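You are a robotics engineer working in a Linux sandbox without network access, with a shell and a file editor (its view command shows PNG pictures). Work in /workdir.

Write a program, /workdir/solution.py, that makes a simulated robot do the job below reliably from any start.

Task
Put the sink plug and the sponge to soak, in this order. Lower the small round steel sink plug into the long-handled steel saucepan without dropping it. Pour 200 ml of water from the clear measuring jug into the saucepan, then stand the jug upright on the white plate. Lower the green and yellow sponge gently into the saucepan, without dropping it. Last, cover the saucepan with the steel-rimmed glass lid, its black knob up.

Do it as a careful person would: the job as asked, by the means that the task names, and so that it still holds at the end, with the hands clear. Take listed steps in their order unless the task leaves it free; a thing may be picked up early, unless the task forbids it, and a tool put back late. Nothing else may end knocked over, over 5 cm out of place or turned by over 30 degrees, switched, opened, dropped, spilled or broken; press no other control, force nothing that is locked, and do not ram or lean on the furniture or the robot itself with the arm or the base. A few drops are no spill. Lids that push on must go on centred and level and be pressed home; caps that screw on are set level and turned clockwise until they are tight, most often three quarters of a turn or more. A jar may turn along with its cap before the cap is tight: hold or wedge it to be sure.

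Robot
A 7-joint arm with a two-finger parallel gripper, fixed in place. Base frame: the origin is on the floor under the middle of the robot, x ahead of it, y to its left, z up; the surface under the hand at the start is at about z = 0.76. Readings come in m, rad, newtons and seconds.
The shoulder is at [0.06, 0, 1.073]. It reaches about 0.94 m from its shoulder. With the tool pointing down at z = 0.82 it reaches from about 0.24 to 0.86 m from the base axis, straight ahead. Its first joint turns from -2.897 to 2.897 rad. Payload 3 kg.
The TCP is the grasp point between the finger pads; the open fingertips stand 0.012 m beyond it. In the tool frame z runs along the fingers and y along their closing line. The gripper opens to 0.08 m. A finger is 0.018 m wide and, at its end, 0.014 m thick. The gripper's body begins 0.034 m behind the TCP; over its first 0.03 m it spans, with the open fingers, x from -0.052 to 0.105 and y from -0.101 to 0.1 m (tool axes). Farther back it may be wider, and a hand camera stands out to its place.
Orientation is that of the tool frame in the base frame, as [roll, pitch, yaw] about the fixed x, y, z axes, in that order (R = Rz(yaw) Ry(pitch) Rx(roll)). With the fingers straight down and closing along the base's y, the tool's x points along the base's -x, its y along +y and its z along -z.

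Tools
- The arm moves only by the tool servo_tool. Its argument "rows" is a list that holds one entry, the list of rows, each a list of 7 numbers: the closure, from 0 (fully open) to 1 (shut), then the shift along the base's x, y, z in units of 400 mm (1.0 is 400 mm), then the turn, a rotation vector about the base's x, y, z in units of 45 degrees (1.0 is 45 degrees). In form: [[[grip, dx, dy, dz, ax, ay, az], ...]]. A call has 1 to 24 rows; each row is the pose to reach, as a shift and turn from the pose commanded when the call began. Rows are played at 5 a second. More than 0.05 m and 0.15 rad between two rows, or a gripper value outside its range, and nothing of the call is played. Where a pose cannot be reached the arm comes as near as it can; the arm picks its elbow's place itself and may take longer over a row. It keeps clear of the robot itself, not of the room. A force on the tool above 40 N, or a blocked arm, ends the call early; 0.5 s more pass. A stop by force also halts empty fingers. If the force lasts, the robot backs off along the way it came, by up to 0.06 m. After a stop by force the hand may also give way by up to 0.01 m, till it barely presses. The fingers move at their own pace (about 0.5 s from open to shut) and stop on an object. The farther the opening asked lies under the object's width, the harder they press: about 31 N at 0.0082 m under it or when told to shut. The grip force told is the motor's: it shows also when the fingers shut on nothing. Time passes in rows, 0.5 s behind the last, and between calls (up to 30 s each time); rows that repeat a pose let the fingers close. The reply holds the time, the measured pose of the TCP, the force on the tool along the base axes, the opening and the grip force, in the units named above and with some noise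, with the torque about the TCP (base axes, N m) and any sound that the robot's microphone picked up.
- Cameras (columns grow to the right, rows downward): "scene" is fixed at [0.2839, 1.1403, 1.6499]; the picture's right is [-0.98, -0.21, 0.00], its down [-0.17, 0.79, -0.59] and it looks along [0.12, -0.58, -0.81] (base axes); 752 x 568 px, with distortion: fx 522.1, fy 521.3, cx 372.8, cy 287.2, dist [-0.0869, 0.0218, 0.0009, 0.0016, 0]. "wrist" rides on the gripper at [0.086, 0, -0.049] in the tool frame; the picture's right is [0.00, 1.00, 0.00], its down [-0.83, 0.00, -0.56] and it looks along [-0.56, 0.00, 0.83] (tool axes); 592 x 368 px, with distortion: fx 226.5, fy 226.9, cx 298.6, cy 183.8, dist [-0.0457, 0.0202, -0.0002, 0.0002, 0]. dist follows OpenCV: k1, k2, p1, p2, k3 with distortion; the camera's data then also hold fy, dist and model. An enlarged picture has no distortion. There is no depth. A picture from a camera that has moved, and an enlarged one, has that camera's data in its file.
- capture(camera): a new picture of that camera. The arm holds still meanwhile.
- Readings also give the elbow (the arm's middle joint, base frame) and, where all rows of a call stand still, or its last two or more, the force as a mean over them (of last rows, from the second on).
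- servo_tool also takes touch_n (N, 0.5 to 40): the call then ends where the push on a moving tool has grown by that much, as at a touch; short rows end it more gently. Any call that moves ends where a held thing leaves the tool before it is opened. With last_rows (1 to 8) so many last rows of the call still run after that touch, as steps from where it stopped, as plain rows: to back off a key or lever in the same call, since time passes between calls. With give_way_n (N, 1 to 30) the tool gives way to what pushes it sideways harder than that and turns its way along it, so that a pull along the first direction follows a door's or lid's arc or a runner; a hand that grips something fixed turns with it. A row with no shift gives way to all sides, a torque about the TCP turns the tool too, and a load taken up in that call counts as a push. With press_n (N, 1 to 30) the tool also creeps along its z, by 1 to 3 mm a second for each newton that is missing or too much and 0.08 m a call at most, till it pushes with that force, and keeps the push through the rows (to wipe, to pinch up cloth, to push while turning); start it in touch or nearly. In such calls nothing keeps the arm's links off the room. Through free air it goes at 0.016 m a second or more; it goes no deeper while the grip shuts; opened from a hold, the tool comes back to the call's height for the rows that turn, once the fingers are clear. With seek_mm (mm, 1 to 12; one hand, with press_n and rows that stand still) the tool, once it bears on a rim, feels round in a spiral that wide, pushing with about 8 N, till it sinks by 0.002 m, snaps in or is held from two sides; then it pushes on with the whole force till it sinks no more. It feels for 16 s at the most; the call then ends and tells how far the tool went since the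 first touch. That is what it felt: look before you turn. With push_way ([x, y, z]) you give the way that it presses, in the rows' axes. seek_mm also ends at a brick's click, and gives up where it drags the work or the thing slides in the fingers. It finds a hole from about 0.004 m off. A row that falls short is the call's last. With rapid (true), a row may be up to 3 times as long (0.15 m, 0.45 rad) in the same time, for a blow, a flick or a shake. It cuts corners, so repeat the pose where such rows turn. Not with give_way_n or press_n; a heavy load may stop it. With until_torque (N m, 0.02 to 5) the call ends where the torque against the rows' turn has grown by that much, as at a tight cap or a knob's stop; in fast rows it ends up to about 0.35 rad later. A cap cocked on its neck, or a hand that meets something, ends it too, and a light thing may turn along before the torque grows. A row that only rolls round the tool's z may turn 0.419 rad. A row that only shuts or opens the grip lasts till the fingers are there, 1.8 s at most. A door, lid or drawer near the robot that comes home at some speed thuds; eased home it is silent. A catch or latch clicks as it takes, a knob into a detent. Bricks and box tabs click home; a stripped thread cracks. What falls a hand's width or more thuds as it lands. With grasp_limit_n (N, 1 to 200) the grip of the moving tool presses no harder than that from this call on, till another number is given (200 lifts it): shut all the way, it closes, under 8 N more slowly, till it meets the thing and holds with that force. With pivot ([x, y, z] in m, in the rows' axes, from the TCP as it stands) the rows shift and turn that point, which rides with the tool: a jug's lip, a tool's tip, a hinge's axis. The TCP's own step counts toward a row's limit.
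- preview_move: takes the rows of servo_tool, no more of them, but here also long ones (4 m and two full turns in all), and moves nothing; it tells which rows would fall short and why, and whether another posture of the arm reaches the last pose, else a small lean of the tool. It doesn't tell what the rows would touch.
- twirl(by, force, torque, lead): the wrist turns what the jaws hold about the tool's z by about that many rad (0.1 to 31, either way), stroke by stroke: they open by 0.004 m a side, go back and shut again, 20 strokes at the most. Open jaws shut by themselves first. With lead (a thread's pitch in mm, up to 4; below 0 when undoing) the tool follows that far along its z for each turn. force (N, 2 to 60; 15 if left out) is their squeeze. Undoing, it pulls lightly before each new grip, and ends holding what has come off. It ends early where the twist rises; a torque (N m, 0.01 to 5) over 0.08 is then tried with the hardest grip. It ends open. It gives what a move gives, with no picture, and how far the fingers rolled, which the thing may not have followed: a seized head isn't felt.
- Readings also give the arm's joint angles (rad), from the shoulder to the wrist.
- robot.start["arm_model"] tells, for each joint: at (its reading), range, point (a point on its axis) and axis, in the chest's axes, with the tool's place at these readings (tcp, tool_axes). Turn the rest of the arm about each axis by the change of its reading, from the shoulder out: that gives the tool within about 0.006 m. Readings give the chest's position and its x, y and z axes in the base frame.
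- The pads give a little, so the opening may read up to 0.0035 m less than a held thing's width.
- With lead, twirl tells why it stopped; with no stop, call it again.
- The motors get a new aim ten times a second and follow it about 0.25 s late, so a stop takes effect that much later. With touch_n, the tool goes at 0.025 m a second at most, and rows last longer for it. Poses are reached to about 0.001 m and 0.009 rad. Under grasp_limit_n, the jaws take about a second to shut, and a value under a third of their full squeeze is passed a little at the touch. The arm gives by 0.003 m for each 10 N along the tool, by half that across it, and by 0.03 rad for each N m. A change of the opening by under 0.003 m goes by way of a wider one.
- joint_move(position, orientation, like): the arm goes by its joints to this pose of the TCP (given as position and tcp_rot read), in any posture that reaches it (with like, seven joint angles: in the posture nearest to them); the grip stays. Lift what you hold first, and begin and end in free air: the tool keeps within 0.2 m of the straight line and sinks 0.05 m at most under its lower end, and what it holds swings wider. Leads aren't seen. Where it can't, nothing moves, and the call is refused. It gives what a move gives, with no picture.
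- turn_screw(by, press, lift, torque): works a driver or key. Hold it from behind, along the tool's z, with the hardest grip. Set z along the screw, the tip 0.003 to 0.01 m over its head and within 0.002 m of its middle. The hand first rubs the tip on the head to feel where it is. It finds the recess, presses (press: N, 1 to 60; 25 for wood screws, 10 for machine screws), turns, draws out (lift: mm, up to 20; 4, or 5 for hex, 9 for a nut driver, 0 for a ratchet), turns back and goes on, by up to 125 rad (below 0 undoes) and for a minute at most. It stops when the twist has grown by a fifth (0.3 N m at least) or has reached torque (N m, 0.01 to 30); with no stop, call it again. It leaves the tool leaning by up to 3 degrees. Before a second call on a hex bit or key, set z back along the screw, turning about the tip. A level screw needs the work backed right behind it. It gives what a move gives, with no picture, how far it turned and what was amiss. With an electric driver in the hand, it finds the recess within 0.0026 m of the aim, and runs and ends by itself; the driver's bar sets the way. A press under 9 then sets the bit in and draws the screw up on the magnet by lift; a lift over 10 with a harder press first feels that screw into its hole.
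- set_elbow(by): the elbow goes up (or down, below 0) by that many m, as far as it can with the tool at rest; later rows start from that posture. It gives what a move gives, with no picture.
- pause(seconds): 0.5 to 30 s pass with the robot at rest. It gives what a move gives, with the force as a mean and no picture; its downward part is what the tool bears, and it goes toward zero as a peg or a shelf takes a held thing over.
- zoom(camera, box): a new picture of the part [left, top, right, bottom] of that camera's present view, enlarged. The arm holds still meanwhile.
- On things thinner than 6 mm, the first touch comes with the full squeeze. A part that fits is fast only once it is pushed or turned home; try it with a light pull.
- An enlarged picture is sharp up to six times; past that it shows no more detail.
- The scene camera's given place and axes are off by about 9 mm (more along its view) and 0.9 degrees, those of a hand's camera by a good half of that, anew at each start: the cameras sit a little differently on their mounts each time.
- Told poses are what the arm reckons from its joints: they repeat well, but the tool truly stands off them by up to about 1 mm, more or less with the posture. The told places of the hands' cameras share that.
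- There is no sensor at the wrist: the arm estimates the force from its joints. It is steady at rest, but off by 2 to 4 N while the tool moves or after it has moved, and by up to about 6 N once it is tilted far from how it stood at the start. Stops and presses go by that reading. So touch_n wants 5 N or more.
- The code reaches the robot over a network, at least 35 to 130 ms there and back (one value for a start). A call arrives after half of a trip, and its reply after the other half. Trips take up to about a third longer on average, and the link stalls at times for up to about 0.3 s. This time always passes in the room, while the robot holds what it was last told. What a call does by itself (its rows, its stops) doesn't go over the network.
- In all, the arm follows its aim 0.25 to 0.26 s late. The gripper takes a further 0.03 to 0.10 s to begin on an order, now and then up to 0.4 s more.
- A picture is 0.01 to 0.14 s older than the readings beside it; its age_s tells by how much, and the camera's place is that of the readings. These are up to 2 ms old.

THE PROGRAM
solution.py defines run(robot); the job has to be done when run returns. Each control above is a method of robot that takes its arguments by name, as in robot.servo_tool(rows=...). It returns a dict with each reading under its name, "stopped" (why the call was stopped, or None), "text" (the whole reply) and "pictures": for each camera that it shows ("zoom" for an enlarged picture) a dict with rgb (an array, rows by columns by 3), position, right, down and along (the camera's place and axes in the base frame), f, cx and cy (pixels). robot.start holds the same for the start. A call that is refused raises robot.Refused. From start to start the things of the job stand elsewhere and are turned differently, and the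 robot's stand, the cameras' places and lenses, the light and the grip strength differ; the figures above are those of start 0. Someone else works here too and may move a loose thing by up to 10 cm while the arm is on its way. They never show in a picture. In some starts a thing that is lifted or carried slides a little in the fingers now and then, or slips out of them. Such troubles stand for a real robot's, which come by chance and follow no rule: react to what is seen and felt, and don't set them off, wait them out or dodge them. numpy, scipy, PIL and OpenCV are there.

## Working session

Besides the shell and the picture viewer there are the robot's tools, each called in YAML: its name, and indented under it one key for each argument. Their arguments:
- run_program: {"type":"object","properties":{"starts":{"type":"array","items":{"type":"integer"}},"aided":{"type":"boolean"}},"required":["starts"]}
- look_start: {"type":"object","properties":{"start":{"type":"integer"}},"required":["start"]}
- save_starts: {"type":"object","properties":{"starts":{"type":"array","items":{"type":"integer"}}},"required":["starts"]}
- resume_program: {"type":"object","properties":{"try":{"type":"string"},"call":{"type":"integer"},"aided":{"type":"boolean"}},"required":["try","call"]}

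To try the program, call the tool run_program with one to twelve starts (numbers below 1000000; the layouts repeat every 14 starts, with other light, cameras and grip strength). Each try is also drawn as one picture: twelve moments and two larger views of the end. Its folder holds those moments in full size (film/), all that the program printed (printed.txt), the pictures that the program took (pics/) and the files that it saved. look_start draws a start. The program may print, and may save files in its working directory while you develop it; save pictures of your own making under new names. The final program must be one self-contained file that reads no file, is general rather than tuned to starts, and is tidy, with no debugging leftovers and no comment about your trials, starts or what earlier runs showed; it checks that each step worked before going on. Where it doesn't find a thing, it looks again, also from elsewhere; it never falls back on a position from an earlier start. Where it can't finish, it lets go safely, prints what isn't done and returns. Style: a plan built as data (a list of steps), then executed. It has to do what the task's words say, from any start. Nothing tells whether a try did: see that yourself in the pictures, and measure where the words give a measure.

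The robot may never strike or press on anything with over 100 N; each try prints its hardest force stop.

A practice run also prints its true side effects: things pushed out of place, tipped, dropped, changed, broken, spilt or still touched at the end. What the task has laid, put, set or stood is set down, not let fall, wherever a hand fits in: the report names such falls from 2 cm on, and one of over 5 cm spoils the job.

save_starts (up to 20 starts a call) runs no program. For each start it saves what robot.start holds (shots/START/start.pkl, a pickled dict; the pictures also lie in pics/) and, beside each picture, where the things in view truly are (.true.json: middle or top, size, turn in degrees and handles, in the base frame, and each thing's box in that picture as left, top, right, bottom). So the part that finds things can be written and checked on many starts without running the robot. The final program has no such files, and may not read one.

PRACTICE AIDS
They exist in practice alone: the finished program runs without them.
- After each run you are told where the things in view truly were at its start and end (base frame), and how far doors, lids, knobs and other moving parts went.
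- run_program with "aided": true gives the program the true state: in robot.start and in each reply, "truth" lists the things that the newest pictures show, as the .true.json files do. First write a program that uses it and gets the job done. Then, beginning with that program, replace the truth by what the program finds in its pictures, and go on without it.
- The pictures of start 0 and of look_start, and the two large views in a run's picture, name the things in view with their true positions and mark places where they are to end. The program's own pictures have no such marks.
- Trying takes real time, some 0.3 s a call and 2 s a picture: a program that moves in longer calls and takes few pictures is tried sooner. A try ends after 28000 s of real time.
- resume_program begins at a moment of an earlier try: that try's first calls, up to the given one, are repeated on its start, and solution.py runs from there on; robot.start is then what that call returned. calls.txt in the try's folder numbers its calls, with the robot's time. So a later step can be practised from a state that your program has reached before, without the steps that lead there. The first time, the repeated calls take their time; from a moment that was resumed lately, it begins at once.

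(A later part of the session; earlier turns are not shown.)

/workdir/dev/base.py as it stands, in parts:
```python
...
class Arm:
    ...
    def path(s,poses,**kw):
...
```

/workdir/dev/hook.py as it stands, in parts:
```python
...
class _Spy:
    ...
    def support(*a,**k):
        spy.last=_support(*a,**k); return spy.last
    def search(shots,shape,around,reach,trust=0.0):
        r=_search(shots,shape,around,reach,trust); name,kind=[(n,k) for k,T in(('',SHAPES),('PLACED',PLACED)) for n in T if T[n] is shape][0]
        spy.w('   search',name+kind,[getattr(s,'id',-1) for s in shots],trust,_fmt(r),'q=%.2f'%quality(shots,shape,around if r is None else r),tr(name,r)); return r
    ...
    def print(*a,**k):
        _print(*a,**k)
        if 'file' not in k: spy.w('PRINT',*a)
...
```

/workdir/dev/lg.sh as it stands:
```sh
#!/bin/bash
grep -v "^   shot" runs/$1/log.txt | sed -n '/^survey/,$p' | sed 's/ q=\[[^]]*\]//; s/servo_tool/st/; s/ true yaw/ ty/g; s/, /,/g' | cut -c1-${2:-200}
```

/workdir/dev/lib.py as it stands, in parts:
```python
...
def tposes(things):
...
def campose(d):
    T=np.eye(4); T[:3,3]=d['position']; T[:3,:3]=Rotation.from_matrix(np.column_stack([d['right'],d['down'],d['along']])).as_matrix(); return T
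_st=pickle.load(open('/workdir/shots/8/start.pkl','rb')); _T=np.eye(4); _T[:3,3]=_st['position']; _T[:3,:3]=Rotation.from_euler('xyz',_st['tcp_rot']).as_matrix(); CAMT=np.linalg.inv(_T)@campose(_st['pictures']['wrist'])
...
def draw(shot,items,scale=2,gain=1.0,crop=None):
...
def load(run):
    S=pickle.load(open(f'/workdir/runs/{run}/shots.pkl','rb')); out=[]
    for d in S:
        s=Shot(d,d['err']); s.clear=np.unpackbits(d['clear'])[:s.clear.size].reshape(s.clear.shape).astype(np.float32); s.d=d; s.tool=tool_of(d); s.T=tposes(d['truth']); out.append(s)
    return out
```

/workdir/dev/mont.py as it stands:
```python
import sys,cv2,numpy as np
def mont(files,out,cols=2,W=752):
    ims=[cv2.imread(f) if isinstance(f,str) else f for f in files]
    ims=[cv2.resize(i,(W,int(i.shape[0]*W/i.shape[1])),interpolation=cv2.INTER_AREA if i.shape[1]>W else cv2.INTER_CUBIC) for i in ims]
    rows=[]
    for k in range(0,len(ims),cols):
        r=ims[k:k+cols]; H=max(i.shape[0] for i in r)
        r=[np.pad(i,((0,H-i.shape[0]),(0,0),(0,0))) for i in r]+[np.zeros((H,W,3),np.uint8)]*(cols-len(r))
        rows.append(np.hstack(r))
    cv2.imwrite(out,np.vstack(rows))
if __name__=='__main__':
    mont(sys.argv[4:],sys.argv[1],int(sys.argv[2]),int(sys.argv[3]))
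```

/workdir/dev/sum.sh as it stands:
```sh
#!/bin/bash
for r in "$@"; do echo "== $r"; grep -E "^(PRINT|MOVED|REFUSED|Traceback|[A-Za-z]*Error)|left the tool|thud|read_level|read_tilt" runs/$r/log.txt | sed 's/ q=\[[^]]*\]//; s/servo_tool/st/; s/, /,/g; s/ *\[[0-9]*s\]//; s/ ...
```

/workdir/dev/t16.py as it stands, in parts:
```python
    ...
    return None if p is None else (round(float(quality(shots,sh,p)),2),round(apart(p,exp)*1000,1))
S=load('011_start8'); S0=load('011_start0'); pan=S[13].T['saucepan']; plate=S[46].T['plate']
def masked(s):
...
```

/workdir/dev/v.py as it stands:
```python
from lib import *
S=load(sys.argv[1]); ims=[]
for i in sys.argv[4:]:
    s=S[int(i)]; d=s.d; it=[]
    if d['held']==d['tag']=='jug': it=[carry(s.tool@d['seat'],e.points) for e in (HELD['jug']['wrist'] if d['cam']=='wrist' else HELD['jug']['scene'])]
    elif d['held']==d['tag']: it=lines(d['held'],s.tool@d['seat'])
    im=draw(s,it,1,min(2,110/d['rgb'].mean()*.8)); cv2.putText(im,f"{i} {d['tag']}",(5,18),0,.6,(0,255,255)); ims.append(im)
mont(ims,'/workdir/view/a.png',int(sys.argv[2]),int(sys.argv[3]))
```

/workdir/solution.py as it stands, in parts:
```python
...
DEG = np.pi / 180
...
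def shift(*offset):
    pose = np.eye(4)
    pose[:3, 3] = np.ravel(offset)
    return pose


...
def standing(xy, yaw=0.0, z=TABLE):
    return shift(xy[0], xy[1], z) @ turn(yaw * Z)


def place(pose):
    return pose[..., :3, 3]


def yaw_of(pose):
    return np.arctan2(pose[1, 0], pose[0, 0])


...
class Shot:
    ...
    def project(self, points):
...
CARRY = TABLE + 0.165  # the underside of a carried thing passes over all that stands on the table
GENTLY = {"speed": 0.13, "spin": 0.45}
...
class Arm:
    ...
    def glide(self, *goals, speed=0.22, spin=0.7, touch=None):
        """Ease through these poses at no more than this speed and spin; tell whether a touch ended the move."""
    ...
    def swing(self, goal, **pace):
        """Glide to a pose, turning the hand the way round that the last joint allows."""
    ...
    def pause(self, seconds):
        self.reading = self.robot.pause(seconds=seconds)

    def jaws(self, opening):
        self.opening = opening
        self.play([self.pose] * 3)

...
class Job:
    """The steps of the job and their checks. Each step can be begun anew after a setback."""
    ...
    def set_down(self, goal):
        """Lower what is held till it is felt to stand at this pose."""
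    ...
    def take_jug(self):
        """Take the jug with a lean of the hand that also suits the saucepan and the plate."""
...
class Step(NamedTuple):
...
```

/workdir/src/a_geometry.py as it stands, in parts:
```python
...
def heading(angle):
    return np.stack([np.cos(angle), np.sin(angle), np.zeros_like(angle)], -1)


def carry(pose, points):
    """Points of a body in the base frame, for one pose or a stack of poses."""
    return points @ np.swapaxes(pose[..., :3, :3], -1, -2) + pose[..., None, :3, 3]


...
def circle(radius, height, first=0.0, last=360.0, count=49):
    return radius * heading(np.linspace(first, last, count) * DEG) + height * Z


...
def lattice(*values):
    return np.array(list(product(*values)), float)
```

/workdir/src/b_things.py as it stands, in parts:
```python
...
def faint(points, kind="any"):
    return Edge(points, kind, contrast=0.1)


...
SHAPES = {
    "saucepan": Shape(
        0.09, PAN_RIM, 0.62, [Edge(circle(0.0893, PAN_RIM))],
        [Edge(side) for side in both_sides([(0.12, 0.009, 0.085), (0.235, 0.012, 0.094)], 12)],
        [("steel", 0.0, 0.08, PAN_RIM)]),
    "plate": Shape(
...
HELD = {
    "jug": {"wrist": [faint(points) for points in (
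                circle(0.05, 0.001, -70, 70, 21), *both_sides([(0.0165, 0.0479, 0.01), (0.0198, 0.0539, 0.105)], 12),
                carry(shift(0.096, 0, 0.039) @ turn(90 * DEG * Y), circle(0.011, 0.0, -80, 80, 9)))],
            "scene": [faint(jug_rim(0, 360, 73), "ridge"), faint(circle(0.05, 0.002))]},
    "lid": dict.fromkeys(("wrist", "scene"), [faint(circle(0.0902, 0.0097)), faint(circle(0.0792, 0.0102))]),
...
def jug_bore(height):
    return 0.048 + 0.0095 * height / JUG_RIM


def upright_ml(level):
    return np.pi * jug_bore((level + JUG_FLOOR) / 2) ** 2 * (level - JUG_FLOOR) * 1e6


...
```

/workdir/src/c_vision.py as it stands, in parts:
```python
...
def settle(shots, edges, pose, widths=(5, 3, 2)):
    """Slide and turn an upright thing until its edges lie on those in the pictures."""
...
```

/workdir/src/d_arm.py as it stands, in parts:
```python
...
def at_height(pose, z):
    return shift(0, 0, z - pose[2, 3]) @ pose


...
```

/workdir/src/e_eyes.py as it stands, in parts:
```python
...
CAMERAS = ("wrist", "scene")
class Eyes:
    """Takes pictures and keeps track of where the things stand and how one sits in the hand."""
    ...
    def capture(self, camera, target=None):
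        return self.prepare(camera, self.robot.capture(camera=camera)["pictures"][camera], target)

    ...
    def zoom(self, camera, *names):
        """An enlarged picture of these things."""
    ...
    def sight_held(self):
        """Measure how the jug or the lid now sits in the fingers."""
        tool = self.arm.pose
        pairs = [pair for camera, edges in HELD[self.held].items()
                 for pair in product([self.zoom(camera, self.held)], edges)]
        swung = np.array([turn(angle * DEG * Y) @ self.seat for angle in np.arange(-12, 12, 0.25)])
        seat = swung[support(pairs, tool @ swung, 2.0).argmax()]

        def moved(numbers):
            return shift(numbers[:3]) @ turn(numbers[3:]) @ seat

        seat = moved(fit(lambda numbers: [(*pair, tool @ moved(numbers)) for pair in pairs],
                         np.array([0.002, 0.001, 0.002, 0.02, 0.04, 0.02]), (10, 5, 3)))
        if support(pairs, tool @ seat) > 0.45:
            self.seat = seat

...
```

View /workdir/view/a.png

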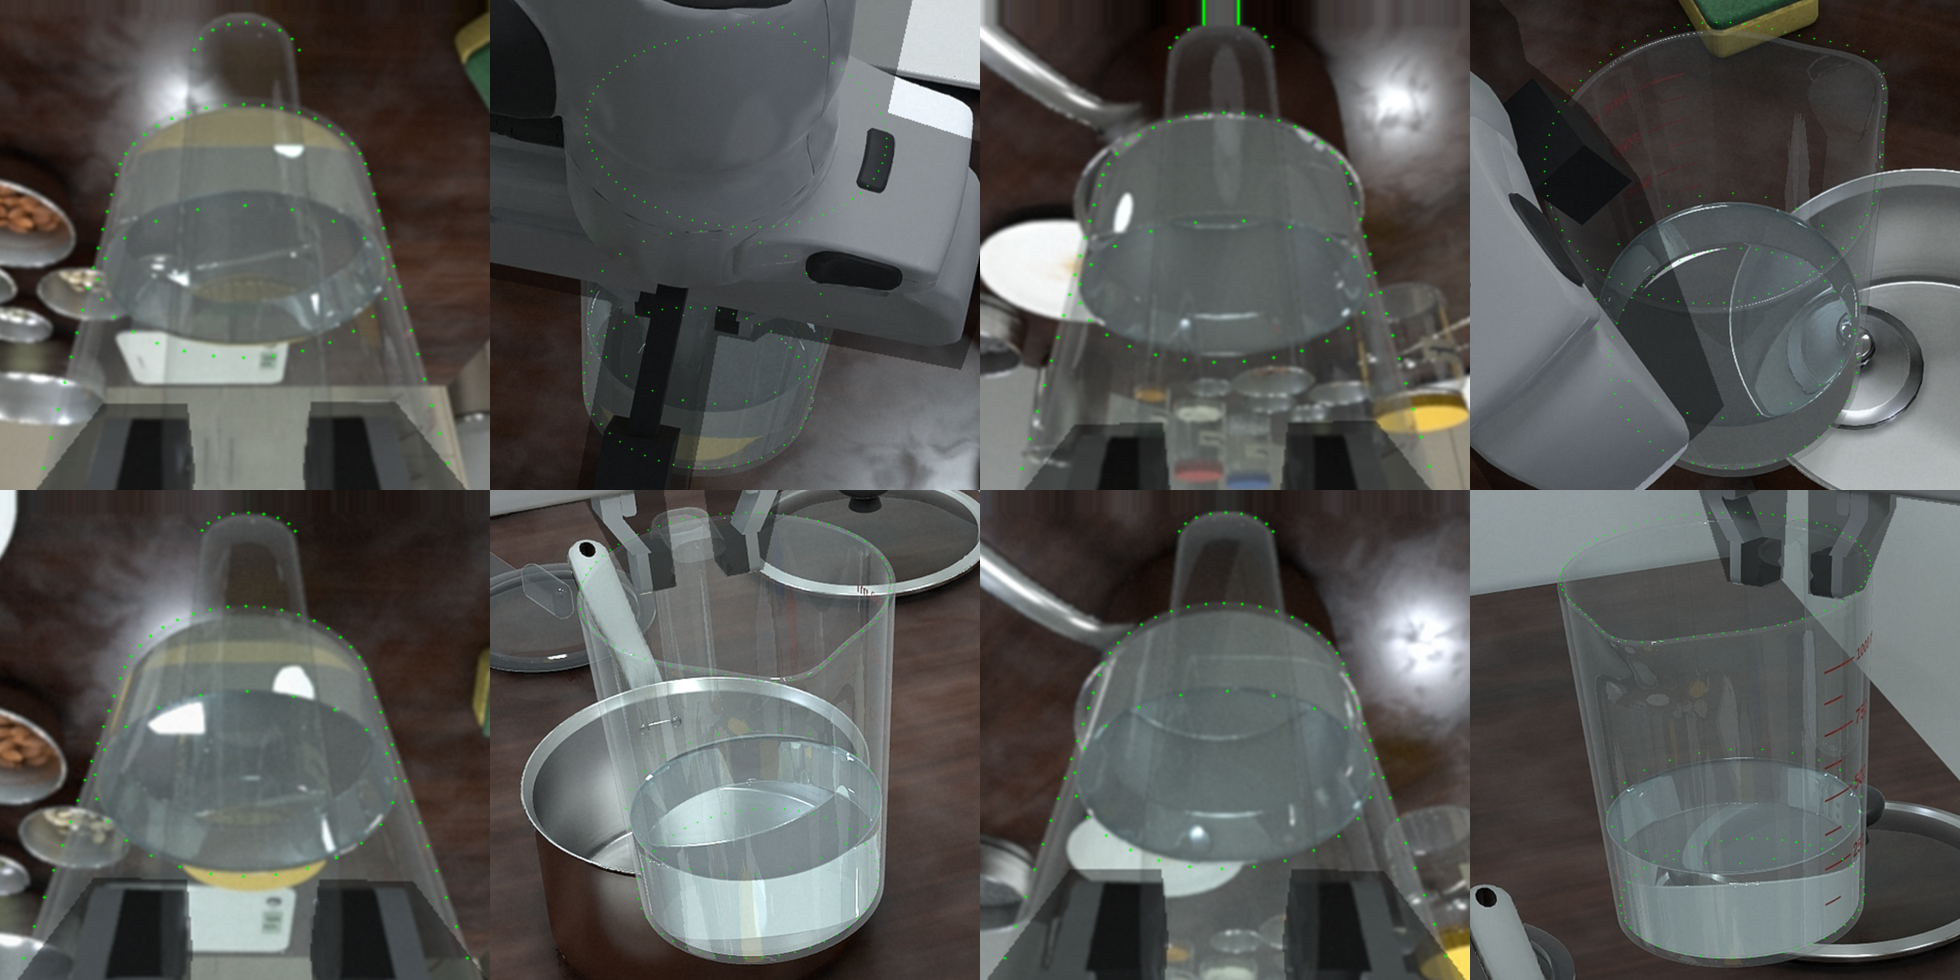

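```bash
cd /workdir && cat > dev/water.py <<'E'
from lib import *
import re
def level(s,pose,edges,lo,hi):
    pose=settle([s],edges,pose)
    hs=np.arange(lo,hi,0.00025)
    sc=np.array([support([(s,faint(circle(jug_bore(h),h)))],pose,0) for h in hs]); h=hs[sc.argmax()]
    return f"{upright_ml(h):.0f}({sc.max():.2f})"
for run in sys.argv[1:]:
    S=load(run); log=open(f'/workdir/runs/{run}/log.txt').read()
    a=[s for s in S if s.d['tag']=='jug' and not s.d['held'] and 'jug' in s.d['where'] and s.d['where']['jug'][2,3]<.762]
    out=[s.d['cam'][0]+level(s,a[-1].d['where']['jug'],SHAPES['jug'].edges,.025,.08) for s in a]
    m=re.search(r'LEVELSHOTS (\d+)',log); i=int(m[1])
    rim=HELD['jug']['scene'][:1]
    out2=[s.d['cam'][0]+level(s,at_height(s.d['where']['jug'],.7665),rim,.010,.035) for s in S[i-1:i+2]]
    T=re.findall(r'tilt ([\d.]+)> grip.*tilt (\d+) \[\d+s\]\n.*\nread_tilt \(\) -> \S+ (\S+) deg (\d+)',log)[-1:]
    print(run,*out,'|',*out2,'| seat/true/shown/ml',*T)
E
python dev/water.py 012_start0 $(cd runs; ls -d 013*)
```

```text
012_start0 w306(0.72) s298(0.83) w308(0.68) s304(0.82) | w133(0.77) w131(0.77) s129(0.74) | seat/true/shown/ml ('70.2', '70', '69.9', '120')
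013_start1 w300(0.64) s302(0.77) w312(0.65) s274(0.67) | w95(0.74) w89(0.73) s118(0.91) | seat/true/shown/ml ('74.6', '73', '72.7', '79')
013_start2 w310(0.71) s306(0.87) w321(0.64) s308(0.87) | w48(0.77) w119(0.77) s116(0.79) | seat/true/shown/ml ('72.8', '71', '70.7', '107')
013_start3 w306(0.81) s298(0.85) w284(0.76) s298(0.85) | w123(0.81) w123(0.82) s119(0.84) | seat/true/shown/ml ('70.6', '70', '69.5', '126')
013_start4 w298(0.77) s296(0.82) w282(0.86) s296(0.82) | w141(0.84) w141(0.83) s133(0.73) | seat/true/shown/ml ('70.8', '70', '70.2', '115')
013_start5 w306(0.72) s310(0.86) w300(0.68) s310(0.85) | w48(0.84) w48(0.82) s102(0.68) | seat/true/shown/ml ('72.4', '73', '71.7', '93')
013_start6 w310(0.76) s308(0.82) w310(0.67) s310(0.82) | w48(0.81) w127(0.80) s129(0.71) | seat/true/shown/ml ('72.1', '71', '70.3', '114')
```

```bash
cd /workdir && python - <<'E'
import json,glob
for s in range(14):
    for c in('scene','wrist'):
        for t in json.load(open(f'shots/{s}/pics/000_{c}.true.json'))['things']:
            if 'scale' in t['name']: print(s,c,t['name'],t.get('centre'),t.get('size'),t.get('box'))
E
rm -f view/a.png; python dev/mont.py view/a.png 2 900 shots/0/pics/000_scene.png shots/8/pics/000_scene.png
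```

```text
(no output)
```

View /workdir/view/a.png

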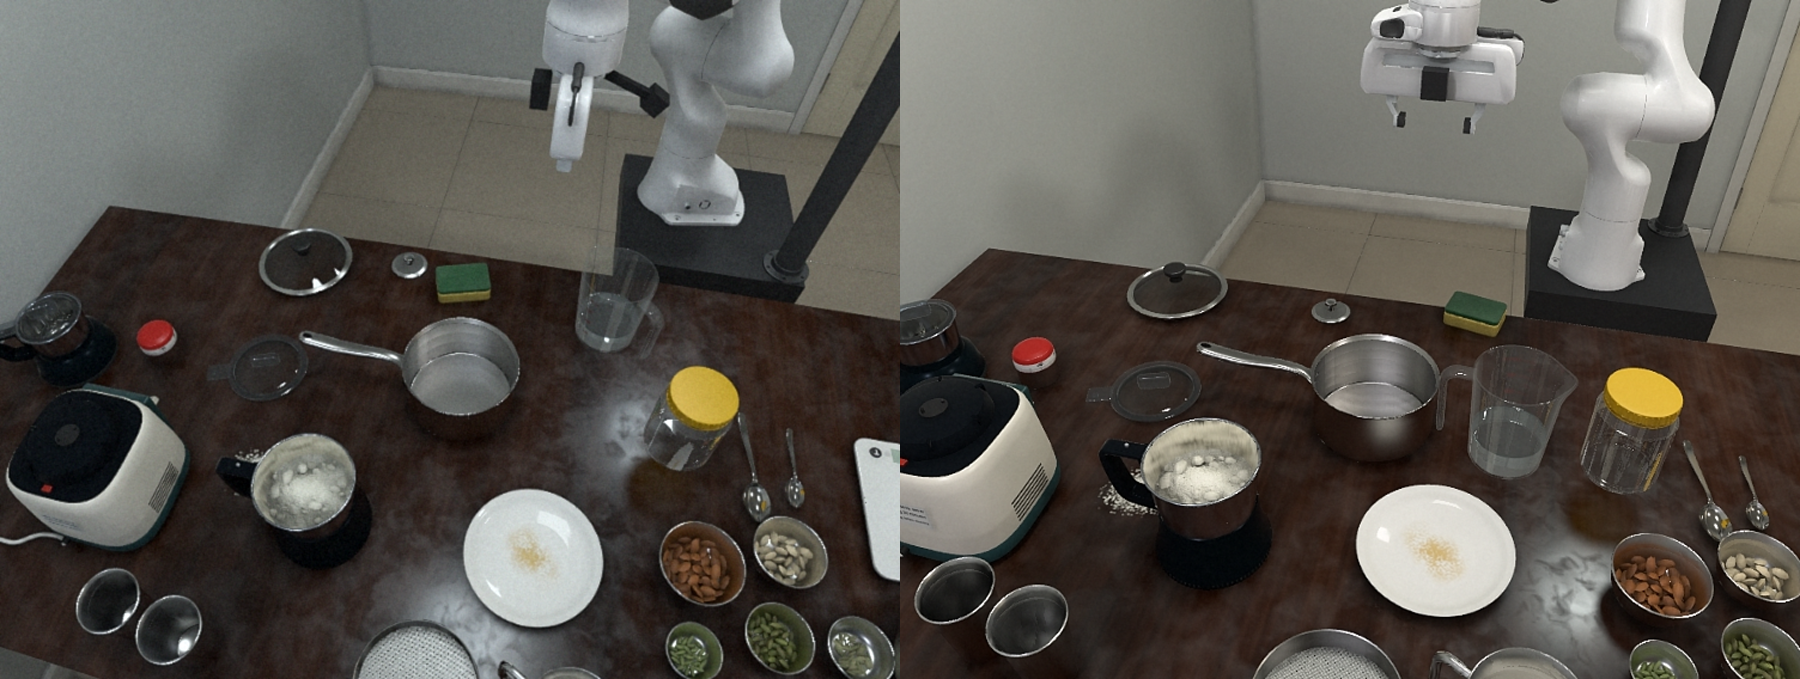

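```bash
cd /workdir && python - <<'E'
import sys; sys.path.insert(0,'dev')
from lib import *
import glob
for run in sorted(glob.glob('runs/01[23]*')):
    S=pickle.load(open(run+'/shots.pkl','rb')); T=S[-1]['truth']; pan=tposes(T)['saucepan']
    for t in T:
        if 'scale' in t['name']: print(run,t['name'],t.get('centre'),t.get('size'),t.get('yaw'),np.round(carry(np.linalg.inv(pan),np.array([t['centre']]))*1000))
S=load('013_start1'); ims=[]
for i in (2,3,4,12,14,16):
    s=S[i]; pan=tposes(S[-1].d['truth'])['saucepan']
    pts=carry(pan,lattice((-.78,-.7,-.62),(-.05,.06,.17),(.018,)))
    ims.append(draw(s,[pts],4,1.2,crop=1.3))
mont(ims,'/workdir/view/a.png',3,400)
E
```

```text
runs/012_start0 kitchen scale tare button [-0.245, 0.584, 0.779] None None [[-645.  -16.   19.]]
runs/013_start1 kitchen scale tare button [-0.295, 0.634, 0.779] None None [[-645.  -16.   19.]]
runs/013_start2 kitchen scale tare button [-0.195, 0.534, 0.779] None None [[-645.  -16.   19.]]
runs/013_start3 kitchen scale tare button [-0.245, 0.634, 0.779] None None [[-645.  -16.   19.]]
runs/013_start5 kitchen scale tare button [0.24, 0.586, 0.779] None None [[-645.  -16.   19.]]
runs/013_start6 kitchen scale [-0.3, 0.67, 0.769] [0.17, 0.22, 0.018] 0.0 [[-700.   70.    9.]]
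```

View /workdir/view/a.png

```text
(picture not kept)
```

```bash
cd /workdir && cat > dev/weigh.py <<'E'


# ======== practice only: weigh the jug before and after the pour
def _tagged(eyes,tag,cams=CAMERAS):
    for c in cams:
        s=eyes.zoom(c,'jug'); eyes.robot.shots[-1]['note']=tag
_find=Eyes.find
def _f(self,name,trust=0.05):
    r=_find(self,name,trust)
    if name=='jug': _tagged(self,'hover' if trust<0.1 else 'close')
    return r
Eyes.find=_f
_h=Job.holds
def _hh(self,name):
    r=_h(self,name)
    if name=='jug' and not self.eyes.held: _tagged(self.eyes,'grasp')
    return r
Job.holds=_hh
def weigh(job):
    arm,eyes=job.arm,job.eyes
    pan=eyes.where['saucepan']; y0=np.round(yaw_of(pan)/(15*DEG))*15*DEG
    goal=standing(place(pan),y0)@standing((-0.70,0.095),-50*DEG,0.0185)
    arm.swing(at_height(goal,CARRY)@np.linalg.inv(eyes.seat),**GENTLY)
    job.set_down(goal); arm.jaws(0.044); arm.pause(2)
    eyes.capture('wrist'); eyes.robot.shots[-1]['note']='scale'
    back=eyes.first_pose@np.linalg.inv(arm.pose)
    u,v=eyes.first['wrist'].project(carry(back@standing(place(pan),y0),np.array([[-0.70,-0.016,0.018]])))[0]
    u,v=np.clip(u,80,510),np.clip(v,50,316)
    cv2.imwrite(f'scale{job.n}.png',eyes.robot.zoom(camera='wrist',box=[int(u-80),int(v-50),int(u+80),int(v+50)])['pictures']['zoom']['rgb'][...,::-1]); job.n+=1
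    arm.jaws(0.0); arm.glide(shift(0.15*Z)@arm.pose,**GENTLY)
def first(job):
    job.n=0; _tagged(job.eyes,'far',['scene']); job.take_jug(); weigh(job)
_sight=Eyes.sight_held
PLAN=[PLAN[0],Step('weigh',first,lambda j:getattr(j,'n',0)>0),PLAN[2],Step('weigh again',lambda j:(j.take_jug(),weigh(j)),lambda j:j.n>1),PLAN[3],PLAN[-1]]
E
python - <<'E'
p='/workdir/src/e_eyes.py'; s=open(p).read()
s=s.replace("np.array([0.002, 0.001, 0.002, 0.02, 0.04, 0.02])","np.array([0.0001, 0.0001, 0.00002, 0.02, 0.04, 0.02])")
open(p,'w').write(s)
E
cat src/*.py dev/weigh.py dev/hook.py > solution.py; python -c "import solution"
```

```text
(no output)
```

run_program:
  starts: [0,4]
  aided: true

```text
start 0: the program ran to its end; ended at 164 s after 102 calls; force stops 0; side effects: none; picture: runs/014_start0/film.png
truly, at the start (base frame, m): plug middle [0.554, 0.335, 0.773], turned -164.0 degrees; saucepan middle [0.483, 0.6, 0.809], turned 0.0 degrees; measuring jug middle [0.171, 0.427, 0.832], turned 133.0 degrees; side plate middle [0.25, 0.84, 0.77], turned 0.0 degrees; sponge middle [0.443, 0.371, 0.776]; saucepan lid middle [0.753, 0.366, 0.789], turned -99.0 degrees; storage jar lid middle [0.055, 0.615, 0.894], turned 12.0 degrees; storage jar middle [0.055, 0.615, 0.829], turned 12.0 degrees
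truly, at the end (base frame, m): plug middle [0.554, 0.335, 0.773], turned -164.0 degrees; saucepan middle [0.483, 0.6, 0.809], turned 0.0 degrees; measuring jug middle [0.245, 0.824, 0.839], turned -94.0 degrees; side plate middle [0.25, 0.84, 0.77], turned 0.0 degrees; sponge middle [0.443, 0.371, 0.776]; saucepan lid middle [0.753, 0.366, 0.789], turned -99.0 degrees; storage jar lid middle [0.055, 0.615, 0.894], turned 12.0 degrees; storage jar middle [0.055, 0.615, 0.829], turned 12.0 degrees; almond bowl middle [0.03, 0.815, 0.783], turned 0.0 degrees; steel milk jug middle [0.209, 1.034, 0.828], turned 150.0 degrees; cardamom bowl middle [0.035, 0.925, 0.774], turned 0.0 degrees; big grinder jar middle [0.577, 0.85, 0.833], turned 0.0 degrees; spice pot lid middle [0.04, 1.045, 0.844], turned 0.0 degrees; flour sieve middle [0.365, 1.035, 0.784], turned 0.0 degrees
truly, parts that move: kitchen scale tare button slides from 0 (shut) to 2 (open) mm: -0 at the start, -0 to -0 on the way, -0 at the end
Poured about 203 ml.
All steps are done.

start 4: the program ran to its end; ended at 156 s after 101 calls; force stops 0; side effects: none; picture: runs/014_start4/film.png
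truly, at the start (base frame, m): plug middle [0.465, 0.402, 0.773], turned 24.0 degrees; saucepan middle [0.483, 0.55, 0.809], turned 0.0 degrees; measuring jug middle [0.197, 0.556, 0.832], turned -96.0 degrees; side plate middle [0.297, 0.773, 0.77], turned -88.0 degrees; sponge middle [0.27, 0.391, 0.776]; saucepan lid middle [0.641, 0.318, 0.789], turned -179.0 degrees; storage jar lid middle [0.055, 0.565, 0.894], turned 12.0 degrees
truly, at the end (base frame, m): saucepan middle [0.483, 0.55, 0.809], turned 0.0 degrees; measuring jug middle [0.291, 0.759, 0.839], turned -101.0 degrees; side plate middle [0.297, 0.773, 0.77], turned -88.0 degrees; saucepan lid middle [0.641, 0.318, 0.789], turned -179.0 degrees; storage jar lid middle [0.055, 0.565, 0.894], turned 12.0 degrees; storage jar middle [0.055, 0.565, 0.829], turned 12.0 degrees; big grinder jar middle [0.577, 0.8, 0.833], turned 0.0 degrees; steel milk jug middle [0.209, 0.984, 0.828], turned 150.0 degrees; almond bowl middle [0.03, 0.765, 0.783], turned 0.0 degrees; flour sieve middle [0.365, 0.985, 0.784], turned 0.0 degrees; cardamom bowl middle [0.035, 0.875, 0.774], turned 0.0 degrees
truly, parts that move: kitchen scale tare button slides from 0 (shut) to 2 (open) mm: -0 at the start, -0 to -0 on the way, -0 at the end
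Poured about 208 ml.
All steps are done.
```

```bash
cd /workdir; dev/sum.sh $(cd runs; ls -d 014*); rm -f view/a.png; python dev/mont.py view/a.png 4 400 runs/014*/scale?.png
```

```text
== 014_start0
w288;s161;w316;s314;1.169 67.0 deg 166 ml;1.227 70.3 deg 113 ml;1.245 71.3 deg 98 ml;PRINT Poured about 203 ml.;PRINT All steps are done.;
== 014_start4
w296;s161;w312;s318;1.166 66.8 deg 169 ml;1.219 69.8 deg 121 ml;1.248 71.5 deg 96 ml;PRINT Poured about 208 ml.;PRINT All steps are done.;
```

View /workdir/view/a.png

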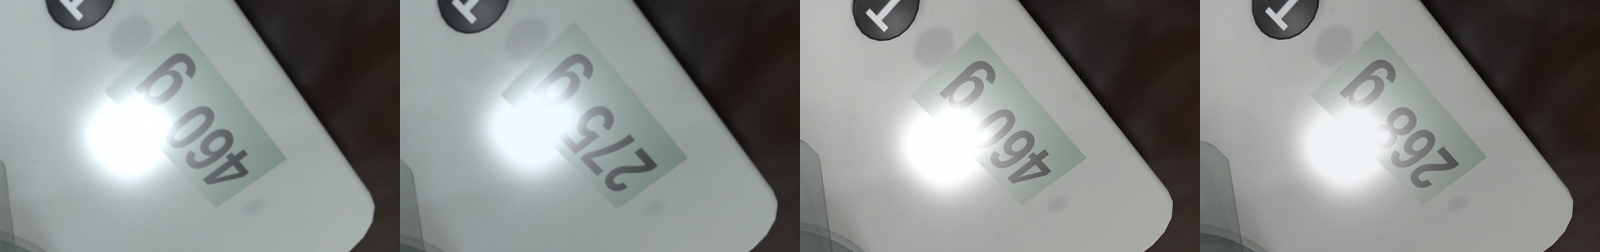

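```bash
cd /workdir && for r in 0 4; do echo == $r; dev/lg.sh 014_start$r 190 | grep -E "^(sight_held|read_tilt)" | sed 's/sight_held () -> None //; s/<\[[^]]*\] yaw/yaw/'; done; python - <<'E'
import pickle
S=pickle.load(open('/workdir/runs/014_start0/shots.pkl','rb')); print([(i,d['cam'][0],d['note']) for i,d in enumerate(S) if 'note' in d])
E
rm -f view/a.png; python dev/v.py 014_start0 3 640 8 12 14 35 36 37
```

```text
== 0
0.62 sh16 yaw 131.8 tilt 4.0> grip <[0.0665,0.0003,0.1272] yaw 0.8 tilt 166.5> err [-1.3,0.9,-0.5] ty 133.0 tilt 4 [62s]
0.72 sh19 yaw -49.6 tilt 0.8> grip <[0.0664,0.0004,0.1272] yaw 0.4 tilt 167.2> err [0.7,0.5,1.4] ty -49.0 tilt 1 [93s]
0.66 sh25 yaw -58.8 tilt 2.2> grip <[0.068,0.0004,0.1268] yaw -0.5 tilt 164.7> err [-0.4,-1.0,0.3] ty -59.0 tilt 2 [123s]
0.72 sh29 yaw -59.9 tilt 53.0> grip <[0.0681,0.0003,0.1267] yaw -1.0 tilt 165.0> err [-0.2,-0.4,0.8] ty -61.0 tilt 53 [140s]
0.69 sh33 yaw -60.5 tilt 67.0> grip <[0.0681,0.0003,0.1267] yaw -0.5 tilt 165.1> err [-0.0,-1.1,0.2] ty -61.0 tilt 67 [202s]
read_tilt () -> 1.169 67.0 deg 166 ml [205s]
0.71 sh36 yaw -60.7 tilt 70.6> grip <[0.0681,0.0003,0.1267] yaw -0.4 tilt 165.4> err [-0.4,0.0,0.9] ty -61.0 tilt 71 [253s]
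read_tilt () -> 1.227 70.3 deg 113 ml [255s]
0.72 sh39 yaw -58.7 tilt 71.3> grip <[0.0681,0.0003,0.1267] yaw -0.7 tilt 165.6> err [-0.0,-1.0,0.9] ty -60.0 tilt 71 [301s]
read_tilt () -> 1.245 71.3 deg 98 ml [303s]
0.65 sh42 yaw -60.3 tilt 0.4> grip <[0.0681,0.0003,0.1267] yaw -0.5 tilt 164.9> err [0.4,-1.1,-0.1] ty -61.0 tilt 0 [327s]
0.69 sh45 yaw -50.6 tilt 0.5> grip <[0.0681,0.0003,0.1268] yaw 0.1 tilt 165.5> err [0.5,0.3,1.7] ty -50.0 tilt 1 [359s]
== 4
0.68 sh16 yaw -95.2 tilt 0.8> grip <[0.0681,-0.0002,0.1274] yaw -0.3 tilt 170.0> err [-0.9,0.9,0.3] ty -96.0 tilt 1 [60s]
0.70 sh19 yaw -51.2 tilt 0.4> grip <[0.0681,-0.0002,0.1274] yaw 0.5 tilt 170.1> err [-0.4,1.9,0.4] ty -51.0 tilt 0 [86s]
0.65 sh25 yaw -78.6 tilt 0.5> grip <[0.0682,-0.0002,0.1274] yaw -0.6 tilt 169.6> err [-0.3,0.4,0.3] ty -79.0 tilt 1 [108s]
0.68 sh29 yaw -80.4 tilt 53.3> grip <[0.0672,-0.0001,0.1276] yaw -0.4 tilt 169.3> err [0.3,-0.6,0.3] ty -81.0 tilt 53 [129s]
0.58 sh33 yaw -81.0 tilt 66.5> grip <[0.0672,-0.0001,0.1276] yaw -0.2 tilt 169.4> err [-0.3,0.0,0.2] ty -81.0 tilt 66 [190s]
read_tilt () -> 1.166 66.8 deg 169 ml [192s]
0.59 sh36 yaw -79.2 tilt 70.5> grip <[0.0673,-0.0001,0.1276] yaw -0.5 tilt 169.6> err [0.5,-0.3,0.4] ty -80.0 tilt 70 [238s]
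read_tilt () -> 1.219 69.8 deg 121 ml [241s]
0.53 sh39 yaw -78.8 tilt 71.9> grip <[0.0673,-0.0001,0.1276] yaw -0.8 tilt 169.5> err [0.5,-0.3,1.1] ty -81.0 tilt 72 [285s]
read_tilt () -> 1.248 71.5 deg 96 ml [288s]
0.60 sh42 yaw -80.5 tilt 0.2> grip <[0.0674,-0.0001,0.1276] yaw -0.5 tilt 169.5> err [-0.3,-0.3,0.4] ty -81.0 tilt 0 [314s]
0.72 sh45 yaw -51.1 tilt 0.5> grip <[0.0674,-0.0001,0.1276] yaw 0.4 tilt 170.4> err [0.8,0.8,1.1] ty -51.0 tilt 0 [345s]
[(5, 's', 'far'), (8, 'w', 'hover'), (9, 's', 'hover'), (12, 'w', 'close'), (13, 's', 'close'), (14, 'w', 'grasp'), (15, 's', 'grasp'), (18, 'w', 'scale'), (44, 'w', 'scale')]
```

View /workdir/view/a.png

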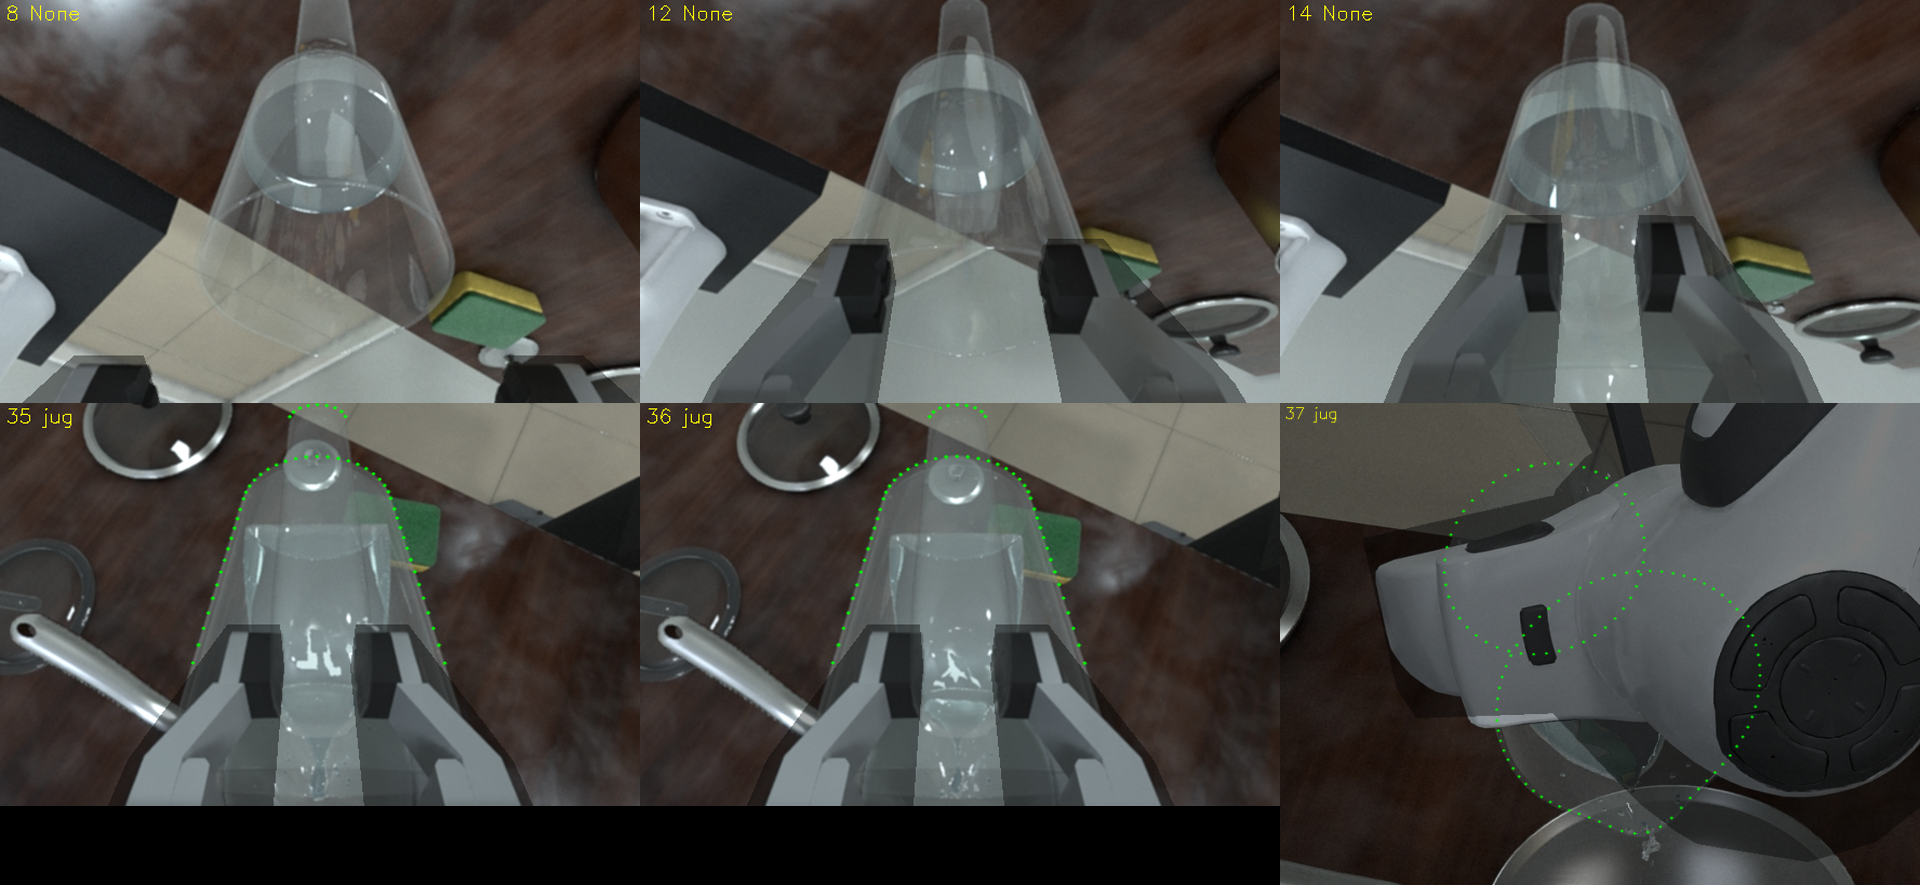

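```bash
cd /workdir && cat > dev/t18.py <<'E'
from lib import *
ims=[]
for run,ids in(('014_start0',(5,12,14)),('014_start4',(5,12,14)),('011_start8',(18,)),('011_start0',(18,))):
    S=load(run)
    for i in ids:
        s=S[i]; pose=S[ids[-1]].d['where']['jug']; x,y,_=s.picture['position']-place(pose); pose=standing(place(pose),np.arctan2(y,x))
        hs=np.arange(0.06,-0.012,-0.0002); an=np.linspace(-90,270,720)*DEG
        P=np.array([jug_bore(h)*heading(an)+h*Z for h in hs]); px=s.project(carry(pose,P.reshape(-1,3))).reshape(len(hs),-1,2).astype(np.float32)
        im=cv2.remap(s.picture['rgb'][...,::-1].copy(),px,None,cv2.INTER_LINEAR); im=np.clip(im*(120/im.mean()),0,255).astype(np.uint8)
        for h in(0,0.0035,0.0425):
            k=int((0.06-h)/0.0002); im[k,::8]=(0,255,0)
        cv2.putText(im,f'{run} {i}',(5,18),0,.6,(0,255,255)); ims.append(im)
mont(ims,'/workdir/view/a.png',3,640)
E
rm -f view/a.png; python dev/t18.py
```

```text
(no output)
```

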